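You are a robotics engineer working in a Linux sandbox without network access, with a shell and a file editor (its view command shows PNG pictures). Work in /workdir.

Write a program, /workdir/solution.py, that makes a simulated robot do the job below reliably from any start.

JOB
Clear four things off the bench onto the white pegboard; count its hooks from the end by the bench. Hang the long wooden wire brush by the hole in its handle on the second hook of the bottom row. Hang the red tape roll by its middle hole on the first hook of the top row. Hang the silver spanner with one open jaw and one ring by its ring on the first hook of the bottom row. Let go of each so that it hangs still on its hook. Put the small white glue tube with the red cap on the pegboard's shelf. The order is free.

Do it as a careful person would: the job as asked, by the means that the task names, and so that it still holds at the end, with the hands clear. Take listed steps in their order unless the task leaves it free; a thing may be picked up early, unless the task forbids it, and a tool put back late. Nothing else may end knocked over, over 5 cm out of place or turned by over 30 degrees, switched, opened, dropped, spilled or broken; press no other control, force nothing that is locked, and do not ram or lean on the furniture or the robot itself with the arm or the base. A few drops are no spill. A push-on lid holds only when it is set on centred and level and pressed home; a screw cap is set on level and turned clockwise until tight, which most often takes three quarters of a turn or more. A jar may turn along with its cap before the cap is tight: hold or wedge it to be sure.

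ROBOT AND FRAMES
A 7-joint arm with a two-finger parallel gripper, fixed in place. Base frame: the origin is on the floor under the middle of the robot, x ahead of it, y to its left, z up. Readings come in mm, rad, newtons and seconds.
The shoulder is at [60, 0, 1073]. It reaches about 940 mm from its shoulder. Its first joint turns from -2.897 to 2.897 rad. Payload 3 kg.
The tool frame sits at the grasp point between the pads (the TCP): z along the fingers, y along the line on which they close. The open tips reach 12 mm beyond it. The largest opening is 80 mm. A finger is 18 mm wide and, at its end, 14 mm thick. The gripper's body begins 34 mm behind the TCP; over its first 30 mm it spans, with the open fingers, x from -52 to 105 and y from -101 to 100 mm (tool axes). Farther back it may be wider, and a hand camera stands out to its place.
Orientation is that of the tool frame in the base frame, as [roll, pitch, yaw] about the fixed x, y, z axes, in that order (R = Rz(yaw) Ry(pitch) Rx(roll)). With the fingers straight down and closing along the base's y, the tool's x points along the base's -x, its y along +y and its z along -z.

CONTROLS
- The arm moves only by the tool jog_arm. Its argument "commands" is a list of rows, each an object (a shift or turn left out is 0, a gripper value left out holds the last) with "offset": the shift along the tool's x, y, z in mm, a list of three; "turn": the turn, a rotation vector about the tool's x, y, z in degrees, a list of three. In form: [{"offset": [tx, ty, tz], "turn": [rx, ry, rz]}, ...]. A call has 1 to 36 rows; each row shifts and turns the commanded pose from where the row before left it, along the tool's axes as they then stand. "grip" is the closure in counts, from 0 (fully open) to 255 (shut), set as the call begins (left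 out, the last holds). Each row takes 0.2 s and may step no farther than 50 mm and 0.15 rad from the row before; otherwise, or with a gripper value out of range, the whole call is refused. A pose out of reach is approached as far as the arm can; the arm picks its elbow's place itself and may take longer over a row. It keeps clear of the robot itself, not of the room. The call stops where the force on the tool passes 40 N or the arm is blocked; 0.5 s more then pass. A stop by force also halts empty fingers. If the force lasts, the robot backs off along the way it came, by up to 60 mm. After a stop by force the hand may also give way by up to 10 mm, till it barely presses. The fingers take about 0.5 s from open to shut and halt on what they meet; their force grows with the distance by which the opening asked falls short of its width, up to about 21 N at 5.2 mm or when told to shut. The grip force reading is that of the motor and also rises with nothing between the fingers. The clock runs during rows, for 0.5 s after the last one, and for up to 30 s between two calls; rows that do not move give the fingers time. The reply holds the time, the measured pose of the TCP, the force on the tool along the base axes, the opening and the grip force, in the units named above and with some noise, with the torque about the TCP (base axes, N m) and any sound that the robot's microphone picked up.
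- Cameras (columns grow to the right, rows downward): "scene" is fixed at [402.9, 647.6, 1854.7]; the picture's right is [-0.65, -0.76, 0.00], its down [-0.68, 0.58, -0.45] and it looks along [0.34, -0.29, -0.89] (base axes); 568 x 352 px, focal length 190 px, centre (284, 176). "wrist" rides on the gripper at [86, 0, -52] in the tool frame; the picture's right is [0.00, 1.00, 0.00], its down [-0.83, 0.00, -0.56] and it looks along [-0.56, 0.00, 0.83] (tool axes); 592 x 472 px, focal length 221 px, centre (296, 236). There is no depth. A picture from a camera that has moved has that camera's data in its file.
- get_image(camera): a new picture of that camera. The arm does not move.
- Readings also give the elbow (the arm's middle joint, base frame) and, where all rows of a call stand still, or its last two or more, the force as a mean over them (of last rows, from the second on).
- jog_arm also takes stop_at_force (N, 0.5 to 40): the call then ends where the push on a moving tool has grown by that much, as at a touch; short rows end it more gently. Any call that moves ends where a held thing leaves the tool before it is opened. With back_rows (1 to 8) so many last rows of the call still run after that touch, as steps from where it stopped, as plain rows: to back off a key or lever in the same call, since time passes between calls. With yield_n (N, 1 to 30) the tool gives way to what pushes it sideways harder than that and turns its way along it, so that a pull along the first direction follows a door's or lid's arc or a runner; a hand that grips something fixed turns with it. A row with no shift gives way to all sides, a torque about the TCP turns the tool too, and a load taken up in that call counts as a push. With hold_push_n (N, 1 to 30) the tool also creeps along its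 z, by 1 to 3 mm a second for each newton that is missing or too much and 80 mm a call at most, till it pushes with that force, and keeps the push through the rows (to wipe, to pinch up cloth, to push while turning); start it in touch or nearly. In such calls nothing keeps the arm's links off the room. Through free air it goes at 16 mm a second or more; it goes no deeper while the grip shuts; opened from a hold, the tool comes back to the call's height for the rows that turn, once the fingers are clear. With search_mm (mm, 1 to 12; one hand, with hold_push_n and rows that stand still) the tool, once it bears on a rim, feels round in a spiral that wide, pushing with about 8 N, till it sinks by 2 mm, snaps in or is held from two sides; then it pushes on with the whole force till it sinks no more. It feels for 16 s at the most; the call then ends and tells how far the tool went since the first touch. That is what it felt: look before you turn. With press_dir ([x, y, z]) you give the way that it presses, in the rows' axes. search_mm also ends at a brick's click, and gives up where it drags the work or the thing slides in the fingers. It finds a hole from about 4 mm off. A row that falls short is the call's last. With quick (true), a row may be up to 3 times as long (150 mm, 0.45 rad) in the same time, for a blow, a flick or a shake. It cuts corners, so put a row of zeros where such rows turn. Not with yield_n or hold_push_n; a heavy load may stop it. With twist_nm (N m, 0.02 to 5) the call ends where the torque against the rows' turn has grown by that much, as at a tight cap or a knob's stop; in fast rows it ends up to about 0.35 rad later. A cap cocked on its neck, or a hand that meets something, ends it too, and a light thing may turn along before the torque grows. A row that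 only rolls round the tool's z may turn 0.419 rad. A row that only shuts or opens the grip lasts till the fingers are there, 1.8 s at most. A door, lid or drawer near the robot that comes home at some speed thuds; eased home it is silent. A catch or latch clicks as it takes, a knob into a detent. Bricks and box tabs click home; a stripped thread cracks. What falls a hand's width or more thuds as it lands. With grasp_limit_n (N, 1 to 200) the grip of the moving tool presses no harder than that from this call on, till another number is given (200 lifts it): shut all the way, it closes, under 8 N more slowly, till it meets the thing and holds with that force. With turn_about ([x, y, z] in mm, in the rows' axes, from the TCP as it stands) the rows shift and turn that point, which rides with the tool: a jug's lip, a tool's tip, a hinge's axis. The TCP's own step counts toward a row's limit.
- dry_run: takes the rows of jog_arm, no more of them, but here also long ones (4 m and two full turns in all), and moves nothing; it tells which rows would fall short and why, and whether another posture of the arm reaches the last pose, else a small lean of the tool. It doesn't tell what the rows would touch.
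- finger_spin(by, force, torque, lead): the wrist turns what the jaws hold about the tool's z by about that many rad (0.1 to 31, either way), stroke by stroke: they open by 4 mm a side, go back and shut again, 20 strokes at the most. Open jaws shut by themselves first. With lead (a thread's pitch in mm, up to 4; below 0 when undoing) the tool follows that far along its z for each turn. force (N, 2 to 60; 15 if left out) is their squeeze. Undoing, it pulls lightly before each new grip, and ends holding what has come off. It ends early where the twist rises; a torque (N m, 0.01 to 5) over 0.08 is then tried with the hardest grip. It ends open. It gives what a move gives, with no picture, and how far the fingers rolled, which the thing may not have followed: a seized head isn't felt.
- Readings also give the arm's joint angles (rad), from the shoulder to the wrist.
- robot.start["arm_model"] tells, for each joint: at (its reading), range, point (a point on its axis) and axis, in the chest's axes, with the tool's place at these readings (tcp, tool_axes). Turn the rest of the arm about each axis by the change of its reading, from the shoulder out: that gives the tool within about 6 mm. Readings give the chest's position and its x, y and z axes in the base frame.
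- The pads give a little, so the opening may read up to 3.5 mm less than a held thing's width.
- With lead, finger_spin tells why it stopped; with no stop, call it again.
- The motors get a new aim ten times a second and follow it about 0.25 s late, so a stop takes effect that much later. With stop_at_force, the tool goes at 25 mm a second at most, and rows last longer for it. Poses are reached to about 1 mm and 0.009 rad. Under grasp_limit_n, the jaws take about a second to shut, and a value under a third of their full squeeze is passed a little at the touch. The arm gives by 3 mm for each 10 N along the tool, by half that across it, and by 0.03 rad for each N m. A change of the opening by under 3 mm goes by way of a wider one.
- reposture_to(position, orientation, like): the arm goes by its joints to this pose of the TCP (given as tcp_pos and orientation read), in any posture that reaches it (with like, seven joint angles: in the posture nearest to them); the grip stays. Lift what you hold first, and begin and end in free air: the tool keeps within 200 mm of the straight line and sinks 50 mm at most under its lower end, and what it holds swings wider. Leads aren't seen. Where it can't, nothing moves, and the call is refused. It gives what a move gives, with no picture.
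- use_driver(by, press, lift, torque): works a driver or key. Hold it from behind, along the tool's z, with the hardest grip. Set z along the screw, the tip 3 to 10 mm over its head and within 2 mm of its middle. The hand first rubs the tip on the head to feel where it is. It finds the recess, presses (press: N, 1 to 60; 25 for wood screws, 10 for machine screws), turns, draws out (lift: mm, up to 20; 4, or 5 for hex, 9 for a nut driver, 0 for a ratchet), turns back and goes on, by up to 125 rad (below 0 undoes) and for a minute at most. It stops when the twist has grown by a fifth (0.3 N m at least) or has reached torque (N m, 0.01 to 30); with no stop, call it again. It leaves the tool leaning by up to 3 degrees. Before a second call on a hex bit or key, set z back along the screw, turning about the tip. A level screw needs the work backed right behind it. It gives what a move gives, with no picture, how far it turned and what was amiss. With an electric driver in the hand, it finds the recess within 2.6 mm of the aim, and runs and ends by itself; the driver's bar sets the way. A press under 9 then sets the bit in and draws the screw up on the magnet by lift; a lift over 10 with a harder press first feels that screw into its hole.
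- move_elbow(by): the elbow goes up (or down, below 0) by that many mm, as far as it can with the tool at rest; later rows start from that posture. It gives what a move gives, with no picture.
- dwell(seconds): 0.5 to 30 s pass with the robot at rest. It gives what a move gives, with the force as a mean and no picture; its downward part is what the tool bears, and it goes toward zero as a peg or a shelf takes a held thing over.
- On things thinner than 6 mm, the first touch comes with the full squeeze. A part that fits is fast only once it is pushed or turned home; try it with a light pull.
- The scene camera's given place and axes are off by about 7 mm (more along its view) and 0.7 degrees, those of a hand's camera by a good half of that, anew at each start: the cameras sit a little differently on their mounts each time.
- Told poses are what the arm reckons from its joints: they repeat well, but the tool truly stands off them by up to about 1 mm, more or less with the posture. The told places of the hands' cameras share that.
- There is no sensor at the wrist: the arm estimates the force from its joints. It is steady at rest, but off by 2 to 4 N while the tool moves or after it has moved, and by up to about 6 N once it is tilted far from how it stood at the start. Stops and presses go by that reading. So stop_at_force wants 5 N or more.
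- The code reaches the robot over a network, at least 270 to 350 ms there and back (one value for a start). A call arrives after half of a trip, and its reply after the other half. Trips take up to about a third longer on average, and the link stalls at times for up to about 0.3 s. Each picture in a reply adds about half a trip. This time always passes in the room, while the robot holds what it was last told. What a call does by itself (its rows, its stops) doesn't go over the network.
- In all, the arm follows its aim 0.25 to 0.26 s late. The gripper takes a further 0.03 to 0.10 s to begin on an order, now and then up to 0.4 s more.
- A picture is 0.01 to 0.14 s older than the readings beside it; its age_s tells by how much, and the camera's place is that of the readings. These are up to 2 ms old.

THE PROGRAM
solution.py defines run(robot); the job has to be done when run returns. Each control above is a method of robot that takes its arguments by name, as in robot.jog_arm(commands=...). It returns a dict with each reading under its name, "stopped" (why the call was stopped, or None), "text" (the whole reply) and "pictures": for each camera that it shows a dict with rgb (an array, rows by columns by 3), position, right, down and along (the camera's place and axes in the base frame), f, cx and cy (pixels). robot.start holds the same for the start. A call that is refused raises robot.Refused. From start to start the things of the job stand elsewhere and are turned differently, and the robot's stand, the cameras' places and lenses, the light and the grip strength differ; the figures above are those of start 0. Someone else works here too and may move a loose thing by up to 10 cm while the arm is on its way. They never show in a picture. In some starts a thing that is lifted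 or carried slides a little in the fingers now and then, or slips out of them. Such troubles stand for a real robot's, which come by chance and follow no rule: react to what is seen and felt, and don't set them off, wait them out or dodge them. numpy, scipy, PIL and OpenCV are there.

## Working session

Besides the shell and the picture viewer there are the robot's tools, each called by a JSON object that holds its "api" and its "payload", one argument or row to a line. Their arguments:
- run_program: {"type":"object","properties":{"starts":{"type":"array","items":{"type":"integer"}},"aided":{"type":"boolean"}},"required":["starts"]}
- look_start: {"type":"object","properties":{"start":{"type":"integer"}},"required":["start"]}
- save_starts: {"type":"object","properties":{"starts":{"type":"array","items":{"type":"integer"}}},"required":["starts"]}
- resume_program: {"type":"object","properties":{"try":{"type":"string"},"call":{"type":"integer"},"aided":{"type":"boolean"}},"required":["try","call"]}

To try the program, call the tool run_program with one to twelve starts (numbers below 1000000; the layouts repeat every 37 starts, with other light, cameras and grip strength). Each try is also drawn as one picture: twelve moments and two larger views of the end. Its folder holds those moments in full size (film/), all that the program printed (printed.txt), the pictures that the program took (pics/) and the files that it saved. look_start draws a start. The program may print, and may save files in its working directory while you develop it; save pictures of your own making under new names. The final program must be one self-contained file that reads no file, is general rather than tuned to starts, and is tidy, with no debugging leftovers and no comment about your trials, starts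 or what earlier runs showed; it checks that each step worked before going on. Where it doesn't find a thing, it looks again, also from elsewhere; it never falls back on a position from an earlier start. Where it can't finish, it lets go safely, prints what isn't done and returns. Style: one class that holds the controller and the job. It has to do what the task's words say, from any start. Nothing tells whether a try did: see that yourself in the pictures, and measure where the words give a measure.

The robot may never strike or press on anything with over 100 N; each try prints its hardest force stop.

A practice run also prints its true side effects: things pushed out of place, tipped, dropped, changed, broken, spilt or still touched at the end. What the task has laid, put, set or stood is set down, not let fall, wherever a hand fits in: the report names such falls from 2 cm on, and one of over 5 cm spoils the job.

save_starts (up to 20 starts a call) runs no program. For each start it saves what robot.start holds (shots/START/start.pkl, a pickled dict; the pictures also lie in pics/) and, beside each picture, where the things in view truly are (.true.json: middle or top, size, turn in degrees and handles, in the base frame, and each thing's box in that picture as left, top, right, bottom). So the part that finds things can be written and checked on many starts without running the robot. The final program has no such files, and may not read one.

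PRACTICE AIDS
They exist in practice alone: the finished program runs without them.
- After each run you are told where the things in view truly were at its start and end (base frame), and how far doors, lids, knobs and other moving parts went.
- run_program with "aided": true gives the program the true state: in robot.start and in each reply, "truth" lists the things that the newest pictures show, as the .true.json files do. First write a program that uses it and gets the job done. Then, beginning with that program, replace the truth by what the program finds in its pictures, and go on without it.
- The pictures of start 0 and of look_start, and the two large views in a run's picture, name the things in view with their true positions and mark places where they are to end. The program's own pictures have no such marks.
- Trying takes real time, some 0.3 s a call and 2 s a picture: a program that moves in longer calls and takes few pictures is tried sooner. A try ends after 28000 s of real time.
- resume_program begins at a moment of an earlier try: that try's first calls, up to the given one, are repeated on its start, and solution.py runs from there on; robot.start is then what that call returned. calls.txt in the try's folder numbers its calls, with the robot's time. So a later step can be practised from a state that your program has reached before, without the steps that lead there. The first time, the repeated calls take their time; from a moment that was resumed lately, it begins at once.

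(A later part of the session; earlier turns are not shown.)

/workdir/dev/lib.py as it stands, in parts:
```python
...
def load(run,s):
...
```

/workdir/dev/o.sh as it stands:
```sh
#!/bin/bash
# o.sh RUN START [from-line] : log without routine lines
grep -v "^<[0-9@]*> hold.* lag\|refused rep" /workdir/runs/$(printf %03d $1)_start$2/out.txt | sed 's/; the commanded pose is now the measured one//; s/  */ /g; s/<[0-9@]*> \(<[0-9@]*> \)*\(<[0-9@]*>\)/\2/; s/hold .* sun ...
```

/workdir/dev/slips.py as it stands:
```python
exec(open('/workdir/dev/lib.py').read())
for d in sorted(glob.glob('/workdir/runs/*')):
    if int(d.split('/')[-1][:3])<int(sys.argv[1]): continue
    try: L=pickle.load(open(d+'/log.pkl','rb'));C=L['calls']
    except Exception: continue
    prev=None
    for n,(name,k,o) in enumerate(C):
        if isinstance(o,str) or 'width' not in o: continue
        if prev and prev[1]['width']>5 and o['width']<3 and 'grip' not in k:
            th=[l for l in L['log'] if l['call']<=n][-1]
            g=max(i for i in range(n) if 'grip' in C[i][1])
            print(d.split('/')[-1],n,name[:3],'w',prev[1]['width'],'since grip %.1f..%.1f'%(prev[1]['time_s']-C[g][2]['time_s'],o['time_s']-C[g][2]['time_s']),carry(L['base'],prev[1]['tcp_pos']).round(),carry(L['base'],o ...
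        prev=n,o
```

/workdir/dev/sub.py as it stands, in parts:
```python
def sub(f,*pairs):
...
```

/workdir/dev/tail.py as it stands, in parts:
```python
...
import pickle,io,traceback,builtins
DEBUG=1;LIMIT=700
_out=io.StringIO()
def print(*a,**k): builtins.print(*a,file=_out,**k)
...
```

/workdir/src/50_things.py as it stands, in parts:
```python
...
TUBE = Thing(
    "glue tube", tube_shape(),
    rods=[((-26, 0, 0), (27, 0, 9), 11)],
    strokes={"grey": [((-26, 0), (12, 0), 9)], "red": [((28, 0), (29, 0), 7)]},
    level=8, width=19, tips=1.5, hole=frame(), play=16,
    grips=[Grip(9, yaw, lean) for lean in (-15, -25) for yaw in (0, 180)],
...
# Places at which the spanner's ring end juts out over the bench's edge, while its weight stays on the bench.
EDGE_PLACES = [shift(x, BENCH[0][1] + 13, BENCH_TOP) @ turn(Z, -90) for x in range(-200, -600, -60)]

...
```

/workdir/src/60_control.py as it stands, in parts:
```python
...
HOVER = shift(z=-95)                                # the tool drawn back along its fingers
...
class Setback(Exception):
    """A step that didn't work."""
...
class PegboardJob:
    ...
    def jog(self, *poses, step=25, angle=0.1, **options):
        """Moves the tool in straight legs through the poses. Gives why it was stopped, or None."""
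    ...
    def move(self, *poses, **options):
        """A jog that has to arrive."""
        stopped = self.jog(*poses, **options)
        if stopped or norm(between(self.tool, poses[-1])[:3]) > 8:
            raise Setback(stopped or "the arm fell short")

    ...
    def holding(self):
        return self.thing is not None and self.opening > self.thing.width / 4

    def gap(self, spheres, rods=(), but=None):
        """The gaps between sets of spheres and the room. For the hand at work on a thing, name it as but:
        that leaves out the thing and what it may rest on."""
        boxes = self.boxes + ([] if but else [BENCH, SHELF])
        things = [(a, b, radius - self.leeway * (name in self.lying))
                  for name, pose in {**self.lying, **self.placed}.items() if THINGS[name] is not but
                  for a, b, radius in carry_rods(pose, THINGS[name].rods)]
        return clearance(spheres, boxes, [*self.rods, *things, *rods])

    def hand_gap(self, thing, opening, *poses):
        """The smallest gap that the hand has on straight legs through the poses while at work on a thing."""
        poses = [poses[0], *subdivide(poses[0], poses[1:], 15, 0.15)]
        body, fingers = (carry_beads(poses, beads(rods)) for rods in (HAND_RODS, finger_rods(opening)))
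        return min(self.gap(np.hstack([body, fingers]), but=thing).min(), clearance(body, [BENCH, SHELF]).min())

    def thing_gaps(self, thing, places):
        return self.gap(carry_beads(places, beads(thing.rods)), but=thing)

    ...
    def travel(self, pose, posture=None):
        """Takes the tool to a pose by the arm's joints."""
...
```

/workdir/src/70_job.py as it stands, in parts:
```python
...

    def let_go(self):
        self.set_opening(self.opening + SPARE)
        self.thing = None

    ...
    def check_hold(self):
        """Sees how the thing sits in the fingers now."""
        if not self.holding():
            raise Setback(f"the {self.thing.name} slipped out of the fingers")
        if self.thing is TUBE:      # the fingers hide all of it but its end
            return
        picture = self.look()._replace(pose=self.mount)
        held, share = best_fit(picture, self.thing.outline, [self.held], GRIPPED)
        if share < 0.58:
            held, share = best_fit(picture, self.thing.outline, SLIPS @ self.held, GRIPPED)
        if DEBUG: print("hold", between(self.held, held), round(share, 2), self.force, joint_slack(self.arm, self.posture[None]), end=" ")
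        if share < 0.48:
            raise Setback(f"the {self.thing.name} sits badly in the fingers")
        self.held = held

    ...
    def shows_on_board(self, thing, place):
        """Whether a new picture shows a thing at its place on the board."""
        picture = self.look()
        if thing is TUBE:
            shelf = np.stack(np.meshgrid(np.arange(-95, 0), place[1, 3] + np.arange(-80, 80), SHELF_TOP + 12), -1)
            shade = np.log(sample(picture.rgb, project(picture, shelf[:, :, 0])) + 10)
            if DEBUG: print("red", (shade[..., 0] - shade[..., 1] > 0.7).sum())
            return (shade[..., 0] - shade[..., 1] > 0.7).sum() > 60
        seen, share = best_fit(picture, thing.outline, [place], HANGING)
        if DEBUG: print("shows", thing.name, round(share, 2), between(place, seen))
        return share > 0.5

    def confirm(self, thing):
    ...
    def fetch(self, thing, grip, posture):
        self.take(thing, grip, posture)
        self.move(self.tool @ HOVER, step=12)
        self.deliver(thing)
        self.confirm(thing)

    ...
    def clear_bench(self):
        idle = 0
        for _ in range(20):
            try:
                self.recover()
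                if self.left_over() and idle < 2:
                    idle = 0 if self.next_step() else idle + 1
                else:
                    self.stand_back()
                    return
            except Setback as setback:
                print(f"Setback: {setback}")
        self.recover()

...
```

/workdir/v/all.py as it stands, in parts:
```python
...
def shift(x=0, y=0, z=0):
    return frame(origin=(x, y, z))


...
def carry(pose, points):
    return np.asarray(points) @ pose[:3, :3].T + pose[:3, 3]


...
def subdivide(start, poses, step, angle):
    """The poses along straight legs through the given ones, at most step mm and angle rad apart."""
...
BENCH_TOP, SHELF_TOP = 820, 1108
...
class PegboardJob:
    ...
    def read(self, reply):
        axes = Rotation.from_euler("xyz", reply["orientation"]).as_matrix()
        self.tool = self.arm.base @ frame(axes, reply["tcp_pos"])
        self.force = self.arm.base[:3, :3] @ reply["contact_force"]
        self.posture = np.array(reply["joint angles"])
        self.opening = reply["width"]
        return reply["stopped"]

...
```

{"api": "run_program", "payload": {
  "starts": [31,17,18,19,20,21,22,25,28,32,33,34],
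  "aided": true
}}

```text
start 31: the program ran to its end; ended at 734 s after 425 calls; force stops 0; side effects: none; picture: runs/026_start31/film.png
truly, at the start (base frame, mm): wire brush middle [508.0, 313.0, 840.0], turned -67.0 degrees; bottom second pegboard hook top [441.0, -562.0, 1303.0], turned -135.0 degrees; insulating tape roll middle [779.0, 93.0, 829.0], turned -16.0 degrees; top left pegboard hook top [616.0, -378.0, 1507.0], turned -135.0 degrees; spanner middle [890.0, -97.0, 824.0], turned -162.0 degrees; bottom left pegboard hook top [632.0, -394.0, 1302.0], turned -135.0 degrees; glue tube middle [713.0, 119.0, 826.0], turned 45.0 degrees; pegboard shelf top [361.0, -644.0, 1108.0], turned -135.0 degrees
truly, at the end (base frame, mm): wire brush middle [406.0, -529.0, 1181.0], turned 136.0 degrees; bottom second pegboard hook top [441.0, -562.0, 1303.0], turned -135.0 degrees; insulating tape roll middle [611.0, -373.0, 1488.0], turned 50.0 degrees; top left pegboard hook top [616.0, -378.0, 1507.0], turned -135.0 degrees; spanner middle [637.0, -385.0, 1220.0], turned 153.0 degrees; bottom left pegboard hook top [632.0, -394.0, 1302.0], turned -135.0 degrees; glue tube middle [338.0, -657.0, 1114.0], turned -45.0 degrees; pegboard shelf top [361.0, -644.0, 1108.0], turned -135.0 degrees
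truly, parts that move: magnifier lens turns from 0 (shut) to 55 (open) degrees: 0 at the start, 0 to 0 on the way, 0 at the end; stripper handle turns from 0 (shut) to 22 (open) degrees: -0 at the start, -0 to -0 on the way, -0 at the end

start 17: the program ran to its end; ended at 510 s after 324 calls; force stops 0; side effects: none; picture: runs/026_start17/film.png
truly, at the start (base frame, mm): wire brush middle [137.0, 419.0, 840.0], turned 24.0 degrees; bottom second pegboard hook top [709.0, -86.0, 1303.0], turned -90.0 degrees; insulating tape roll middle [603.0, 612.0, 829.0], turned 0.0 degrees; top left pegboard hook top [703.0, 168.0, 1507.0], turned -90.0 degrees; spanner middle [588.0, 416.0, 824.0], turned 150.0 degrees; bottom left pegboard hook top [726.0, 168.0, 1302.0], turned -90.0 degrees; glue tube middle [327.0, 502.0, 826.0], turned 170.0 degrees; pegboard shelf top [710.0, -200.0, 1108.0], turned -90.0 degrees
truly, at the end (base frame, mm): wire brush middle [661.0, -86.0, 1181.0], turned 180.0 degrees; bottom second pegboard hook top [709.0, -86.0, 1303.0], turned -90.0 degrees; insulating tape roll middle [695.0, 168.0, 1489.0], turned -89.0 degrees; top left pegboard hook top [703.0, 168.0, 1507.0], turned -90.0 degrees; spanner middle [722.0, 178.0, 1220.0], turned -163.0 degrees; bottom left pegboard hook top [726.0, 168.0, 1302.0], turned -90.0 degrees; glue tube middle [705.0, -226.0, 1114.0], turned 179.0 degrees; pegboard shelf top [710.0, -200.0, 1108.0], turned -90.0 degrees
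truly, parts that move: magnifier lens turns from 0 (shut) to 55 (open) degrees: 0 at the start, 0 to 0 on the way, 0 at the end

start 18: the program ran to its end; ended at 543 s after 320 calls; force stops 0; side effects: none; picture: runs/026_start18/film.png
truly, at the start (base frame, mm): wire brush middle [219.0, 474.0, 840.0], turned 121.0 degrees; bottom second pegboard hook top [709.0, -86.0, 1303.0], turned -90.0 degrees; insulating tape roll middle [547.0, 523.0, 829.0], turned -99.0 degrees; top left pegboard hook top [703.0, 168.0, 1507.0], turned -90.0 degrees; spanner middle [674.0, 460.0, 824.0], turned 100.0 degrees; bottom left pegboard hook top [726.0, 168.0, 1302.0], turned -90.0 degrees; glue tube middle [405.0, 403.0, 826.0], turned -114.0 degrees; pegboard shelf top [710.0, -200.0, 1108.0], turned -90.0 degrees
truly, at the end (base frame, mm): wire brush middle [661.0, -87.0, 1181.0], turned -179.0 degrees; bottom second pegboard hook top [709.0, -86.0, 1303.0], turned -90.0 degrees; insulating tape roll middle [697.0, 168.0, 1488.0], turned 96.0 degrees; top left pegboard hook top [703.0, 168.0, 1507.0], turned -90.0 degrees; spanner middle [723.0, 178.0, 1220.0], turned -158.0 degrees; bottom left pegboard hook top [726.0, 168.0, 1302.0], turned -90.0 degrees; glue tube middle [715.0, -226.0, 1114.0], turned 180.0 degrees; pegboard shelf top [710.0, -200.0, 1108.0], turned -90.0 degrees

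start 19: the program ran to its end; ended at 558 s after 343 calls; force stops 0; side effects: none; picture: runs/026_start19/film.png
truly, at the start (base frame, mm): wire brush middle [127.0, 483.0, 840.0], turned 36.0 degrees; bottom second pegboard hook top [709.0, -136.0, 1303.0], turned -90.0 degrees; insulating tape roll middle [519.0, 580.0, 829.0], turned -43.0 degrees; top left pegboard hook top [703.0, 118.0, 1507.0], turned -90.0 degrees; spanner middle [498.0, 448.0, 824.0], turned 172.0 degrees; bottom left pegboard hook top [726.0, 118.0, 1302.0], turned -90.0 degrees; glue tube middle [317.0, 444.0, 826.0], turned -141.0 degrees; pegboard shelf top [710.0, -250.0, 1108.0], turned -90.0 degrees
truly, at the end (base frame, mm): wire brush middle [661.0, -135.0, 1181.0], turned 179.0 degrees; bottom second pegboard hook top [709.0, -136.0, 1303.0], turned -90.0 degrees; insulating tape roll middle [695.0, 118.0, 1489.0], turned -179.0 degrees; top left pegboard hook top [703.0, 118.0, 1507.0], turned -90.0 degrees; spanner middle [723.0, 128.0, 1220.0], turned -159.0 degrees; bottom left pegboard hook top [726.0, 118.0, 1302.0], turned -90.0 degrees; glue tube middle [702.0, -275.0, 1114.0], turned 180.0 degrees; pegboard shelf top [710.0, -250.0, 1108.0], turned -90.0 degrees

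start 20: the program ran to its end; ended at 633 s after 377 calls; force stops 0; side effects: none; picture: runs/026_start20/film.png
truly, at the start (base frame, mm): wire brush middle [347.0, 540.0, 840.0], turned -179.0 degrees; bottom second pegboard hook top [709.0, -36.0, 1303.0], turned -90.0 degrees; insulating tape roll middle [529.0, 596.0, 829.0], turned -88.0 degrees; top left pegboard hook top [703.0, 218.0, 1507.0], turned -90.0 degrees; spanner middle [683.0, 593.0, 824.0], turned 11.0 degrees; bottom left pegboard hook top [726.0, 218.0, 1302.0], turned -90.0 degrees; glue tube middle [59.0, 513.0, 826.0], turned 178.0 degrees; pegboard shelf top [710.0, -150.0, 1108.0], turned -90.0 degrees
truly, at the end (base frame, mm): wire brush middle [661.0, -34.0, 1181.0], turned 179.0 degrees; bottom second pegboard hook top [709.0, -36.0, 1303.0], turned -90.0 degrees; insulating tape roll middle [695.0, 218.0, 1488.0], turned -92.0 degrees; top left pegboard hook top [703.0, 218.0, 1507.0], turned -90.0 degrees; spanner middle [721.0, 229.0, 1220.0], turned -167.0 degrees; bottom left pegboard hook top [726.0, 218.0, 1302.0], turned -90.0 degrees; glue tube middle [702.0, -176.0, 1114.0], turned 0.0 degrees; pegboard shelf top [710.0, -150.0, 1108.0], turned -90.0 degrees
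truly, parts that move: magnifier lens turns from 0 (shut) to 55 (open) degrees: 0 at the start, 0 to 0 on the way, 0 at the end

start 21: the program ran to its end; ended at 557 s after 328 calls; force stops 0; side effects: none; picture: runs/026_start21/film.png
truly, at the start (base frame, mm): wire brush middle [278.0, 716.0, 840.0], turned -93.0 degrees; bottom second pegboard hook top [659.0, -36.0, 1303.0], turned -90.0 degrees; insulating tape roll middle [378.0, 684.0, 829.0], turned -121.0 degrees; top left pegboard hook top [653.0, 218.0, 1507.0], turned -90.0 degrees; spanner middle [552.0, 482.0, 824.0], turned -174.0 degrees; bottom left pegboard hook top [676.0, 218.0, 1302.0], turned -90.0 degrees; glue tube middle [188.0, 609.0, 826.0], turned -51.0 degrees; pegboard shelf top [660.0, -150.0, 1108.0], turned -90.0 degrees
truly, at the end (base frame, mm): wire brush middle [611.0, -36.0, 1181.0], turned 179.0 degrees; bottom second pegboard hook top [659.0, -36.0, 1303.0], turned -90.0 degrees; insulating tape roll middle [645.0, 218.0, 1489.0], turned -87.0 degrees; top left pegboard hook top [653.0, 218.0, 1507.0], turned -90.0 degrees; spanner middle [671.0, 228.0, 1220.0], turned -159.0 degrees; bottom left pegboard hook top [676.0, 218.0, 1302.0], turned -90.0 degrees; glue tube middle [658.0, -176.0, 1114.0], turned 1.0 degrees; pegboard shelf top [660.0, -150.0, 1108.0], turned -90.0 degrees

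start 22: the program ran to its end; ended at 475 s after 296 calls; force stops 0; side effects: none; picture: runs/026_start22/film.png
truly, at the start (base frame, mm): wire brush middle [143.0, 456.0, 840.0], turned -178.0 degrees; bottom second pegboard hook top [709.0, -136.0, 1303.0], turned -90.0 degrees; insulating tape roll middle [500.0, 547.0, 829.0], turned 77.0 degrees; top left pegboard hook top [703.0, 118.0, 1507.0], turned -90.0 degrees; spanner middle [695.0, 364.0, 824.0], turned -8.0 degrees; bottom left pegboard hook top [726.0, 118.0, 1302.0], turned -90.0 degrees; glue tube middle [509.0, 436.0, 826.0], turned 158.0 degrees; pegboard shelf top [710.0, -250.0, 1108.0], turned -90.0 degrees
truly, at the end (base frame, mm): wire brush middle [661.0, -137.0, 1181.0], turned -180.0 degrees; bottom second pegboard hook top [709.0, -136.0, 1303.0], turned -90.0 degrees; insulating tape roll middle [695.0, 118.0, 1489.0], turned -95.0 degrees; top left pegboard hook top [703.0, 118.0, 1507.0], turned -90.0 degrees; spanner middle [723.0, 129.0, 1220.0], turned -165.0 degrees; bottom left pegboard hook top [726.0, 118.0, 1302.0], turned -90.0 degrees; glue tube middle [706.0, -276.0, 1114.0], turned -180.0 degrees; pegboard shelf top [710.0, -250.0, 1108.0], turned -90.0 degrees

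start 25: the program ran to its end; ended at 506 s after 314 calls; force stops 0; side effects: none; picture: runs/026_start25/film.png
truly, at the start (base frame, mm): wire brush middle [452.0, 241.0, 840.0], turned 171.0 degrees; bottom second pegboard hook top [406.0, -597.0, 1303.0], turned -135.0 degrees; insulating tape roll middle [750.0, -124.0, 829.0], turned -73.0 degrees; top left pegboard hook top [580.0, -413.0, 1507.0], turned -135.0 degrees; spanner middle [610.0, -112.0, 824.0], turned -49.0 degrees; bottom left pegboard hook top [597.0, -430.0, 1302.0], turned -135.0 degrees; glue tube middle [645.0, 102.0, 826.0], turned 8.0 degrees; pegboard shelf top [326.0, -679.0, 1108.0], turned -135.0 degrees; magnifier lens middle [989.0, -1.0, 1149.0], turned to 0.0 degrees (shut 0.0, open 55.0)
truly, at the end (base frame, mm): wire brush middle [371.0, -564.0, 1181.0], turned 135.0 degrees; bottom second pegboard hook top [406.0, -597.0, 1303.0], turned -135.0 degrees; insulating tape roll middle [576.0, -408.0, 1489.0], turned 45.0 degrees; top left pegboard hook top [580.0, -413.0, 1507.0], turned -135.0 degrees; spanner middle [601.0, -419.0, 1220.0], turned 149.0 degrees; bottom left pegboard hook top [597.0, -430.0, 1302.0], turned -135.0 degrees; glue tube middle [305.0, -695.0, 1114.0], turned -45.0 degrees; pegboard shelf top [326.0, -679.0, 1108.0], turned -135.0 degrees
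truly, parts that move: magnifier lens turns from 0 (shut) to 55 (open) degrees: 0 at the start, 0 to 0 on the way, 0 at the end

start 28: the program ran to its end; ended at 688 s after 408 calls; force stops 0; side effects: none; picture: runs/026_start28/film.png
truly, at the start (base frame, mm): wire brush middle [177.0, 434.0, 840.0], turned 2.0 degrees; bottom second pegboard hook top [709.0, -136.0, 1303.0], turned -90.0 degrees; insulating tape roll middle [520.0, 547.0, 829.0], turned 65.0 degrees; top left pegboard hook top [703.0, 118.0, 1507.0], turned -90.0 degrees; spanner middle [673.0, 547.0, 824.0], turned 73.0 degrees; bottom left pegboard hook top [726.0, 118.0, 1302.0], turned -90.0 degrees; glue tube middle [134.0, 519.0, 826.0], turned 18.0 degrees; pegboard shelf top [710.0, -250.0, 1108.0], turned -90.0 degrees
truly, at the end (base frame, mm): wire brush middle [661.0, -136.0, 1181.0], turned 180.0 degrees; bottom second pegboard hook top [709.0, -136.0, 1303.0], turned -90.0 degrees; insulating tape roll middle [696.0, 118.0, 1489.0], turned 89.0 degrees; top left pegboard hook top [703.0, 118.0, 1507.0], turned -90.0 degrees; spanner middle [721.0, 128.0, 1220.0], turned -160.0 degrees; bottom left pegboard hook top [726.0, 118.0, 1302.0], turned -90.0 degrees; glue tube middle [712.0, -276.0, 1114.0], turned -180.0 degrees; pegboard shelf top [710.0, -250.0, 1108.0], turned -90.0 degrees
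truly, parts that move: magnifier lens turns from 0 (shut) to 55 (open) degrees: 0 at the start, 0 to 0 on the way, 0 at the end

start 32: the program ran to its end; ended at 479 s after 304 calls; force stops 0; side effects: none; picture: runs/026_start32/film.png
truly, at the start (base frame, mm): wire brush middle [443.0, 264.0, 840.0], turned -100.0 degrees; bottom second pegboard hook top [406.0, -597.0, 1303.0], turned -135.0 degrees; insulating tape roll middle [610.0, 187.0, 829.0], turned 5.0 degrees; top left pegboard hook top [580.0, -413.0, 1507.0], turned -135.0 degrees; spanner middle [776.0, -115.0, 824.0], turned -8.0 degrees; bottom left pegboard hook top [597.0, -430.0, 1302.0], turned -135.0 degrees; glue tube middle [407.0, 75.0, 826.0], turned 162.0 degrees; pegboard shelf top [326.0, -679.0, 1108.0], turned -135.0 degrees; magnifier lens middle [989.0, -1.0, 1149.0], turned to 0.0 degrees (shut 0.0, open 55.0)
truly, at the end (base frame, mm): wire brush middle [370.0, -565.0, 1181.0], turned 137.0 degrees; bottom second pegboard hook top [406.0, -597.0, 1303.0], turned -135.0 degrees; insulating tape roll middle [575.0, -408.0, 1489.0], turned 35.0 degrees; top left pegboard hook top [580.0, -413.0, 1507.0], turned -135.0 degrees; spanner middle [601.0, -420.0, 1220.0], turned 154.0 degrees; bottom left pegboard hook top [597.0, -430.0, 1302.0], turned -135.0 degrees; glue tube middle [310.0, -700.0, 1114.0], turned 135.0 degrees; pegboard shelf top [326.0, -679.0, 1108.0], turned -135.0 degrees
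truly, parts that move: magnifier lens turns from 0 (shut) to 55 (open) degrees: 0 at the start, 0 to 0 on the way, 0 at the end

start 33: the program ran to its end; ended at 655 s after 389 calls; force stops 0; side effects: spanner on the floor; picture: runs/026_start33/film.png
truly, at the start (base frame, mm): wire brush middle [349.0, 592.0, 840.0], turned 104.0 degrees; bottom second pegboard hook top [709.0, -86.0, 1303.0], turned -90.0 degrees; insulating tape roll middle [523.0, 591.0, 829.0], turned -44.0 degrees; top left pegboard hook top [703.0, 168.0, 1507.0], turned -90.0 degrees; spanner middle [685.0, 585.0, 824.0], turned 31.0 degrees; bottom left pegboard hook top [726.0, 168.0, 1302.0], turned -90.0 degrees; glue tube middle [118.0, 576.0, 826.0], turned -52.0 degrees; pegboard shelf top [710.0, -200.0, 1108.0], turned -90.0 degrees
truly, at the end (base frame, mm): wire brush middle [661.0, -86.0, 1181.0], turned 180.0 degrees; bottom second pegboard hook top [709.0, -86.0, 1303.0], turned -90.0 degrees; insulating tape roll middle [696.0, 168.0, 1488.0], turned 90.0 degrees; top left pegboard hook top [703.0, 168.0, 1507.0], turned -90.0 degrees; bottom left pegboard hook top [726.0, 168.0, 1302.0], turned -90.0 degrees; glue tube middle [710.0, -226.0, 1114.0], turned 180.0 degrees; pegboard shelf top [710.0, -200.0, 1108.0], turned -90.0 degrees
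truly, parts that move: magnifier lens turns from 0 (shut) to 55 (open) degrees: 0 at the start, 0 to 0 on the way, 0 at the end; lamp switch turns from -13 (shut) to 13 (open) degrees: -13 at the start, -13 to -13 on the way, -13 at the end

start 34: the program ran to its end; ended at 546 s after 332 calls; force stops 0; side effects: none; picture: runs/026_start34/film.png
truly, at the start (base frame, mm): wire brush middle [564.0, 377.0, 840.0], turned -19.0 degrees; bottom second pegboard hook top [441.0, -491.0, 1303.0], turned -135.0 degrees; insulating tape roll middle [788.0, 177.0, 829.0], turned -110.0 degrees; top left pegboard hook top [616.0, -307.0, 1507.0], turned -135.0 degrees; spanner middle [872.0, -49.0, 824.0], turned 5.0 degrees; bottom left pegboard hook top [632.0, -324.0, 1302.0], turned -135.0 degrees; glue tube middle [552.0, 189.0, 826.0], turned -149.0 degrees; pegboard shelf top [361.0, -573.0, 1108.0], turned -135.0 degrees
truly, at the end (base frame, mm): wire brush middle [408.0, -457.0, 1181.0], turned 135.0 degrees; bottom second pegboard hook top [441.0, -491.0, 1303.0], turned -135.0 degrees; insulating tape roll middle [610.0, -301.0, 1489.0], turned 41.0 degrees; top left pegboard hook top [616.0, -307.0, 1507.0], turned -135.0 degrees; spanner middle [637.0, -314.0, 1220.0], turned 152.0 degrees; bottom left pegboard hook top [632.0, -324.0, 1302.0], turned -135.0 degrees; glue tube middle [347.0, -595.0, 1114.0], turned 135.0 degrees; pegboard shelf top [361.0, -573.0, 1108.0], turned -135.0 degrees
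truly, parts that move: magnifier lens turns from 0 (shut) to 55 (open) degrees: 0 at the start, 0 to 0 on the way, 0 at the end
```

```bash
cd /workdir; cat > dev/e.sh <<'E'
#!/bin/bash
# e.sh RUN : only the unusual events per start
for d in /workdir/runs/$(printf %03d $1)_*; do echo -n "== ${d##*start}: "; grep -o "Setback.*\|Not done.*\|!! heard.*\|!! STOP.*limit at [0-9]*\|!! MISS ....\|refused\|slid\|^take [a-z]*\|!! Trace.*\|.*Error:.*" $d/out.txt | sed 's/  */ /g; s/; the comm.*//; s/(the read.*//; s/^take \(..\).*/\1/; s/stopped in row [0-9]*: //; s/the force on the tool passed its limit at/F/; s/Setback: the held thing left the tool/LEFT/; s/Setback: the .* is not where it was/MOVED/; s/!! heard: //' | tr '\n' '|'; echo; done
E
chmod +x dev/e.sh; dev/e.sh 26; python dev/slips.py 26; W=220 dev/o.sh 26 33 | grep -A12 "take spanner" | head -30
```

```text
== 17: gl|ta|MOVED|ta|wi|sp|slid|sp|
== 18: gl|ta|thud|LEFT|ta|wi|sp|slid|sp|
== 19: gl|ta|MOVED|ta|wi|thud|LEFT|wi|sp|slid|sp|
== 20: gl|ta|wi|MOVED|wi|LEFT|wi|thud|LEFT|wi|LEFT|wi|sp|slid|sp|
== 21: !! MISS 0.96|gl|ta|LEFT|ta|wi|sp|slid|sp|
== 22: gl|ta|wi|sp|slid|sp|
== 25: gl|ta|MOVED|ta|wi|sp|slid|sp|
== 28: gl|ta|LEFT|ta|MOVED|ta|LEFT|wi|ta|LEFT|ta|sp|LEFT|sp|slid|sp|
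== 31: gl|ta|wi|LEFT|wi|LEFT|wi|LEFT|wi|LEFT|wi|sp|LEFT|sp|slid|sp|
== 32: gl|ta|wi|sp|slid|sp|
== 33: !! MISS 1.05|gl|refused|ta|wi|LEFT|wi|sp|slid|sp|thud, thud|LEFT|Not done: the spanner is not on the pegboard.|
== 34: gl|ta|wi|MOVED|wi|sp|LEFT|sp|slid|sp|
026_start18 113 rep w 54.9 since grip 2.6..5.9 [-214.  279.  929.] [-188.  277. 1197.]
026_start19 184 rep w 29.4 since grip 2.5..5.0 [-604.  307.  940.] [-490.  270. 1039.]
026_start20 173 jog w 29.5 since grip 0.0..2.9 [-410.  288.  844.] [-410.  288.  940.]
026_start20 198 rep w 29.5 since grip 2.5..4.9 [-411.  289.  940.] [-280.  114. 1140.]
026_start20 219 jog w 29.5 since grip 0.0..2.4 [-303.  180.  845.] [-303.  180.  923.]
026_start21 122 rep w 55.1 since grip 2.5..4.5 [-332.  391.  929.] [-331.  391.  931.]
026_start28 112 jog w 55.0 since grip 0.0..2.4 [-239.  353.  835.] [-239.  354.  911.]
026_start28 154 jog w 54.6 since grip 0.0..2.5 [-311.  312.  834.] [-311.  312.  921.]
026_start28 242 jog w 54.6 since grip 0.0..3.3 [-310.  309.  834.] [-310.  309.  929.]
026_start28 313 jog w 13.3 since grip 0.0..5.6 [-83. 360. 835.] [-200.  191.  840.]
026_start31 161 rep w 29.6 since grip 2.4..4.9 [-591.  325.  941.] [-506.  292. 1035.]
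026_start31 185 jog w 29.6 since grip 0.0..3.1 [-525.  372.  844.] [-525.  372.  940.]
026_start31 210 jog w 29.6 since grip 0.0..3.3 [-525.  373.  845.] [-525.  373.  941.]
026_start31 235 jog w 29.6 since grip 0.0..2.5 [-527.  372.  844.] [-527.  371.  940.]
026_start31 329 jog w 17.5 since grip 0.0..6.3 [-85. 274. 833.] [-190.  259.  838.]
026_start33 162 jog w 29.6 since grip 0.0..2.8 [-419.  380.  845.] [-419.  380.  940.]
026_start33 277 jog w 12.5 since grip 0.0..2.4 [-378.  111.  822.] [-379.  110.  918.]
026_start34 238 jog w 12.1 since grip 0.0..3.5 [-78. 262. 833.] [-145.  204.  839.]
take spanner [-74.45 340.64] [ -8. 0. -15.44 0.55 0. -3.09] <56@243> still span 0.71 [ 0.38 0.75 -0.07] <57@245> still span 0.71 [ 1.14 -1.1 -0.05] 
down [-0.69 -0.22 0.21] [-0.6 1.1 0.3] shut 13.1 [-0.4 0.5 0.1]
slid 13.1
<60@267> spanner 0.55/0.89 0.46/0.64 
take spanner [-379.11 138.6 ] [27. 0. -2. 0. 0. 0.] <61@272> still span 0.71 [ 1.21 0.27 -0.06] <62@274> still span 0.69 [ 0.21 0.31 -0.5 ] 
down [-0.36 -0.18 -0.3 ] [-0.8 0.9 0.6] shut 12.5 [-1.3 -0.5 -0.6]
[278] !! STOP reposture_to the held thing left the tool
[278] !! heard: thud, thud
Setback: the held thing left the tool
<65@290> spanner 0.27/0.39 0.24/0.42 <66@293> <67@296> <68@299> <69@303> spanner 0.27/0.50 0.26/0.46 <70@304> shows spanner 0 [0. 0. 0. 0. 0. 0.]
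<71@310> shows spanner 0.43 [-11.94 -1.65 -42.71 0.27 0.67 -0.14]
<72@318> shows spanner 0.39 [-2.92 1.84 13.15 -0.21 -0.24 0.07]
<73@325> shows spanner 0.37 [-1.42 1.5 0.93 -0.01 -0.03 -0.1 ]
<76@340> spanner 0.27/0.43 0.24/0.41 <77@343> <78@346> <79@349> <80@353> spanner 0.27/0.51 0.26/0.46 <81@354> shows spanner 0 [0. 0. 0. 0. 0. 0.]
<82@360> shows spanner 0.43 [-12.27 -1.82 -42.99 0.26 0.67 -0.14]
<83@368> shows spanner 0.38 [-2.88 1.67 13.45 -0.22 -0.24 0.07]
<84@375> shows spanner 0.38 [-0.11 0.58 3.16 0.01 -0.05 -0.11]
```

```bash
cd /workdir && cat > dev/w.py <<'E'
exec(open('/workdir/dev/lib.py').read())
run,s=map(int,sys.argv[1:3]);L=pickle.load(open(f'/workdir/runs/{run:03d}_start{s}/log.pkl','rb'))
for n in eval(sys.argv[4]):
    name,k,o=L['calls'][n]
    if isinstance(o,str) or 'width' not in o: continue
    t=[t for t in o.get('truth',[]) if sys.argv[3] in t['name'] and 'double' not in t['name']]
    print(n,name[:3],o['time_s'],carry(L['base'],o['tcp_pos']).round(),'w',o['width'],'g',o['grasp_force'],'Fz',o['contact_force'][2],t and (carry(L['base'],t[0]['centre']).round().tolist(),t[0]['yaw'],t[0]['tilt']),(o['stopped'] or '')[:40],o.get('heard',''))
E
python dev/w.py 26 31 brush '(159,160,161,162,184,185,186,187,209,210,211,234,235,236,259,260,261)'; python dev/w.py 26 28 tape '(111,112,113,153,154,155,241,242,243)'; python dev/w.py 26 33 spanner '(276,277,278,279)';  python dev/w.py 26 20 brush '(172,173,174,197,198,199,218,219,220)'
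```

```text
159 jog 283.4 [-591.  325.  845.] w 29.6 g 41.0 Fz -0.4 ([-621.0, 336.0, 840.0], -67.0, 0)  
160 jog 285.8 [-591.  325.  941.] w 29.6 g 41.0 Fz -1.7 ([-621.0, 337.0, 936.0], -67.0, 0)  
161 rep 288.3 [-506.  292. 1035.] w 0.0 g 32.1 Fz 0.0 ([-556.0, 383.0, 840.0], -65.0, 0) the held thing left the tool; the comman 
162 dwe 290.2 [-506.  292. 1035.] w 0.0 g 31.7 Fz 0.5 ([-556.0, 383.0, 840.0], -65.0, 0)  
184 jog 329.5 [-525.  372.  844.] w 29.6 g 41.4 Fz -0.1 ([-556.0, 383.0, 840.0], -65.0, 0)  
185 jog 332.6 [-525.  372.  940.] w 0.0 g 27.8 Fz 0.5 ([-555.0, 384.0, 840.0], -65.0, 0) stopped in row 8: the held thing left th 
186 dwe 334.4 [-525.  372.  940.] w 0.0 g 28.2 Fz 0.6 ([-555.0, 384.0, 840.0], -65.0, 0)  
187 rep 336.5 [-436.  369.  979.] w 0.0 g 27.9 Fz -0.3 ([-555.0, 384.0, 840.0], -65.0, 0)  
209 jog 376.7 [-525.  373.  845.] w 29.6 g 41.2 Fz 0.6 ([-555.0, 384.0, 840.0], -65.0, 0)  
210 jog 380.0 [-525.  373.  941.] w 0.0 g 31.8 Fz 0.3 ([-556.0, 384.0, 840.0], -65.0, 0) stopped in row 9: the held thing left th 
211 dwe 381.9 [-525.  373.  941.] w 0.0 g 31.8 Fz 0.2 ([-556.0, 384.0, 840.0], -65.0, 0)  
234 jog 422.5 [-527.  372.  844.] w 29.6 g 40.7 Fz 0.7 ([-557.0, 383.0, 840.0], -65.0, 0)  
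235 jog 425.0 [-527.  371.  940.] w 0.0 g 31.7 Fz -0.4 ([-558.0, 379.0, 840.0], -65.0, 0)  
236 rep 426.2 [-527.  371.  940.] w 0.0 g 32.2 Fz 0.4 ([-558.0, 379.0, 840.0], -65.0, 0) the held thing left the tool; the comman 
259 jog 468.0 [-529.  368.  845.] w 48.3 g 0.1 Fz 0.6 ([-558.0, 379.0, 840.0], -65.0, 0)  
260 jog 469.9 [-529.  368.  845.] w 29.6 g 41.1 Fz 0.5 ([-558.0, 379.0, 840.0], -65.0, 0)  
261 jog 472.4 [-529.  367.  940.] w 29.3 g 41.3 Fz -1.4 ([-558.0, 378.0, 935.0], -65.0, 0)  
111 jog 203.8 [-239.  353.  835.] w 55.0 g 24.4 Fz 3.9 ([-239.0, 353.0, 829.0], 65.0, 0)  
112 jog 206.2 [-239.  354.  911.] w 0.0 g 17.0 Fz 2.4 ([-239.0, 353.0, 829.0], 66.0, 0) stopped in row 8: the held thing left th 
113 dwe 208.0 [-239.  353.  909.] w 0.0 g 17.6 Fz 1.6 ([-239.0, 353.0, 829.0], 66.0, 0)  
153 jog 278.3 [-311.  312.  834.] w 54.6 g 23.7 Fz 2.7 ([-311.0, 311.0, 829.0], 65.0, 0)  
154 jog 280.8 [-311.  312.  921.] w 0.0 g 18.2 Fz 2.5 ([-310.0, 309.0, 829.0], 69.0, 0) stopped in row 8: the held thing left th 
155 dwe 282.7 [-311.  312.  921.] w 0.0 g 17.9 Fz 2.0 ([-310.0, 309.0, 829.0], 69.0, 0)  
241 jog 418.8 [-310.  309.  834.] w 54.6 g 24.2 Fz 1.6 ([-310.0, 309.0, 829.0], 69.0, 0)  
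242 jog 422.1 [-310.  309.  929.] w 0.0 g 19.4 Fz 2.2 ([-294.0, 300.0, 829.0], 63.0, 0) stopped in row 8: the held thing left th 
243 dwe 423.9 [-310.  309.  929.] w 0.0 g 18.4 Fz 2.1 ([-294.0, 300.0, 829.0], 63.0, 0)  
276 jog 481.4 [-378.  111.  822.] w 12.5 g 25.6 Fz -0.6 ([-379.0, 138.0, 822.0], 91.0, 1)  
277 jog 483.8 [-379.  110.  918.] w 0.0 g 0.1 Fz -0.6 ([-385.0, 123.0, 823.0], 89.0, 16)  
278 rep 485.0 [-379.  110.  918.] w 0.0 g 19.4 Fz -0.1 ([-388.0, 28.0, 4.0], 88.0, 1) the held thing left the tool; the comman thud, thud
279 dwe 486.8 [-379.  110.  918.] w 0.0 g 18.9 Fz -0.5 ([-388.0, 28.0, 4.0], 88.0, 1)  
172 jog 305.6 [-410.  288.  844.] w 29.5 g 19.7 Fz 2.6 ([-377.0, 288.0, 840.0], -178.0, 0)  
173 jog 308.5 [-410.  288.  940.] w 0.0 g 15.9 Fz 1.1 ([-378.0, 288.0, 840.0], -179.0, 0) stopped in row 8: the held thing left th 
174 dwe 310.3 [-410.  288.  940.] w 0.0 g 15.7 Fz 1.6 ([-378.0, 288.0, 840.0], -179.0, 0)  
197 jog 351.2 [-411.  289.  940.] w 29.5 g 19.7 Fz -2.4 ([-377.0, 289.0, 936.0], -179.0, 0)  
198 rep 353.6 [-280.  114. 1140.] w 0.0 g 16.1 Fz 1.2 ([-270.0, 179.0, 840.0], 180.0, 0) the held thing left the tool; the comman thud
199 dwe 355.5 [-280.  114. 1140.] w 0.0 g 15.5 Fz 1.3 ([-270.0, 179.0, 840.0], 180.0, 0)  
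218 jog 390.0 [-303.  180.  845.] w 29.5 g 20.1 Fz 3.9 ([-270.0, 179.0, 840.0], 180.0, 0)  
219 jog 392.4 [-303.  180.  923.] w 0.0 g 15.6 Fz 1.5 ([-271.0, 179.0, 840.0], 180.0, 0) stopped in row 8: the held thing left th 
220 dwe 394.2 [-303.  180.  922.] w 0.0 g 15.3 Fz 1.1 ([-271.0, 179.0, 840.0], 180.0, 0)  
```

```bash
cd /workdir && python - <<'E'
exec(open('dev/sub.py').read())
sub('src/70_job.py',"    def let_go(self):",'''    def lift(self):
        """Raises the held thing. It gains its height over the bench, not over the edge or the floor."""
        x, y, _ = (self.tool @ self.held)[:3, 3]
        high = shift(min(-200 - x, 0), np.clip(y, 250, 300) - y, 280) @ self.tool
        slant = [self.tool @ shift(z=-15), shift(y=max(230 - y, 0)) @ self.tool @ HOVER]
        clear = (self.thing_gaps(self.thing, subdivide(slant[0], slant, 10, 1) @ self.held).min() > 3
                 and self.hand_gap(self.thing, self.opening, *slant) > 3)
        self.jog(*slant if clear else [self.tool @ HOVER], step=12)
        self.check_grip()
        with suppress(NoWay):
            self.travel(high)

    def let_go(self):''',
"""        self.move(self.tool @ HOVER, step=12)
        self.deliver""","""        self.lift()
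        self.deliver""",
"""        if not self.holding():
            raise Setback(f"the {self.thing.name} slipped out of the fingers")
        if self.thing is TUBE: ""","""        self.check_grip()
        if self.thing is TUBE: ""","for _ in range(20):","for _ in range(40):","return share > 0.5\n","return share > 0.55\n")
sub('src/60_control.py',"    def gap(self, spheres",'''    def check_grip(self):
        if not self.holding():
            raise Setback(f"the {self.thing.name} slipped out of the fingers")

    def gap(self, spheres''')
sub('src/50_things.py',"BENCH[0][1] + 13, BENCH_TOP","BENCH[0][1] + 17, BENCH_TOP")
sub('dev/tail.py',"LIMIT=700","LIMIT=1000")
E
grep -h "take spanner" runs/02[46]*/out.txt | grep " -2\. " | sed 's/  */ /g' | cut -c1-50 | awk '{printf "%s | ", $0}' | sed 's/take spanner//g'; dev/mk.sh dev/tail.py
```

```text
 [-200. 137.72] [27. 0. -2. 0. 0. 0.]  |  [-200.07 140.92] [32. 0. -2. 0. 0. 0. |  [-200.86 137.09] [27. 0. -2. 0. 0. 0. |  [-199.27 140.14] [32. 0. -2. 0. 0. 0. |  [-200.95 138.83] [32. 0. -2. 0. 0. 0. |  [-199.56 139.59] [32. 0. -2. 0. 0. 0. |  [-201.7 135.87] [27. 0. -2. 0. 0. 0.] |  [-200.8 136.67] [27. 0. -2. 0. 0. 0.] |  [-201.23 139.24] [32. 0. -2. 0. 0. 0. |  [-200.63 137.33] [27. 0. -2. 0. 0. 0. |  [-200.41 137.89] [27. 0. -2. 0. 0. 0. |  [-200.93 137.83] [27. 0. -2. 0. 0. 0. |  [-201.25 137.63] [27. 0. -2. 0. 0. 0. |  [-201.21 135.73] [27. 0. -2. 0. 0. 0. |  [-200.02 137.29] [27. 0. -2. 0. 0. 0. |  [-200.14 139.66] [32. 0. -2. 0. 0. 0. |  [-200.45 140.73] [32. 0. -2. 0. 0. 0. |  [-200.66 136.28] [27. 0. -2. 0. 0. 0. |  [-200.29 137.55] [27. 0. -2. 0. 0. 0. |  [-200.45 141.14] [32. 0. -2. 0. 0. 0. |  [-200.5 138.29] [27. 0. -2. 0. 0. 0.] |  [-379.11 138.6 ] [27. 0. -2. 0. 0. 0. |  [-200.78 137.83] [27. 0. -2. 0. 0.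 0. | 
```

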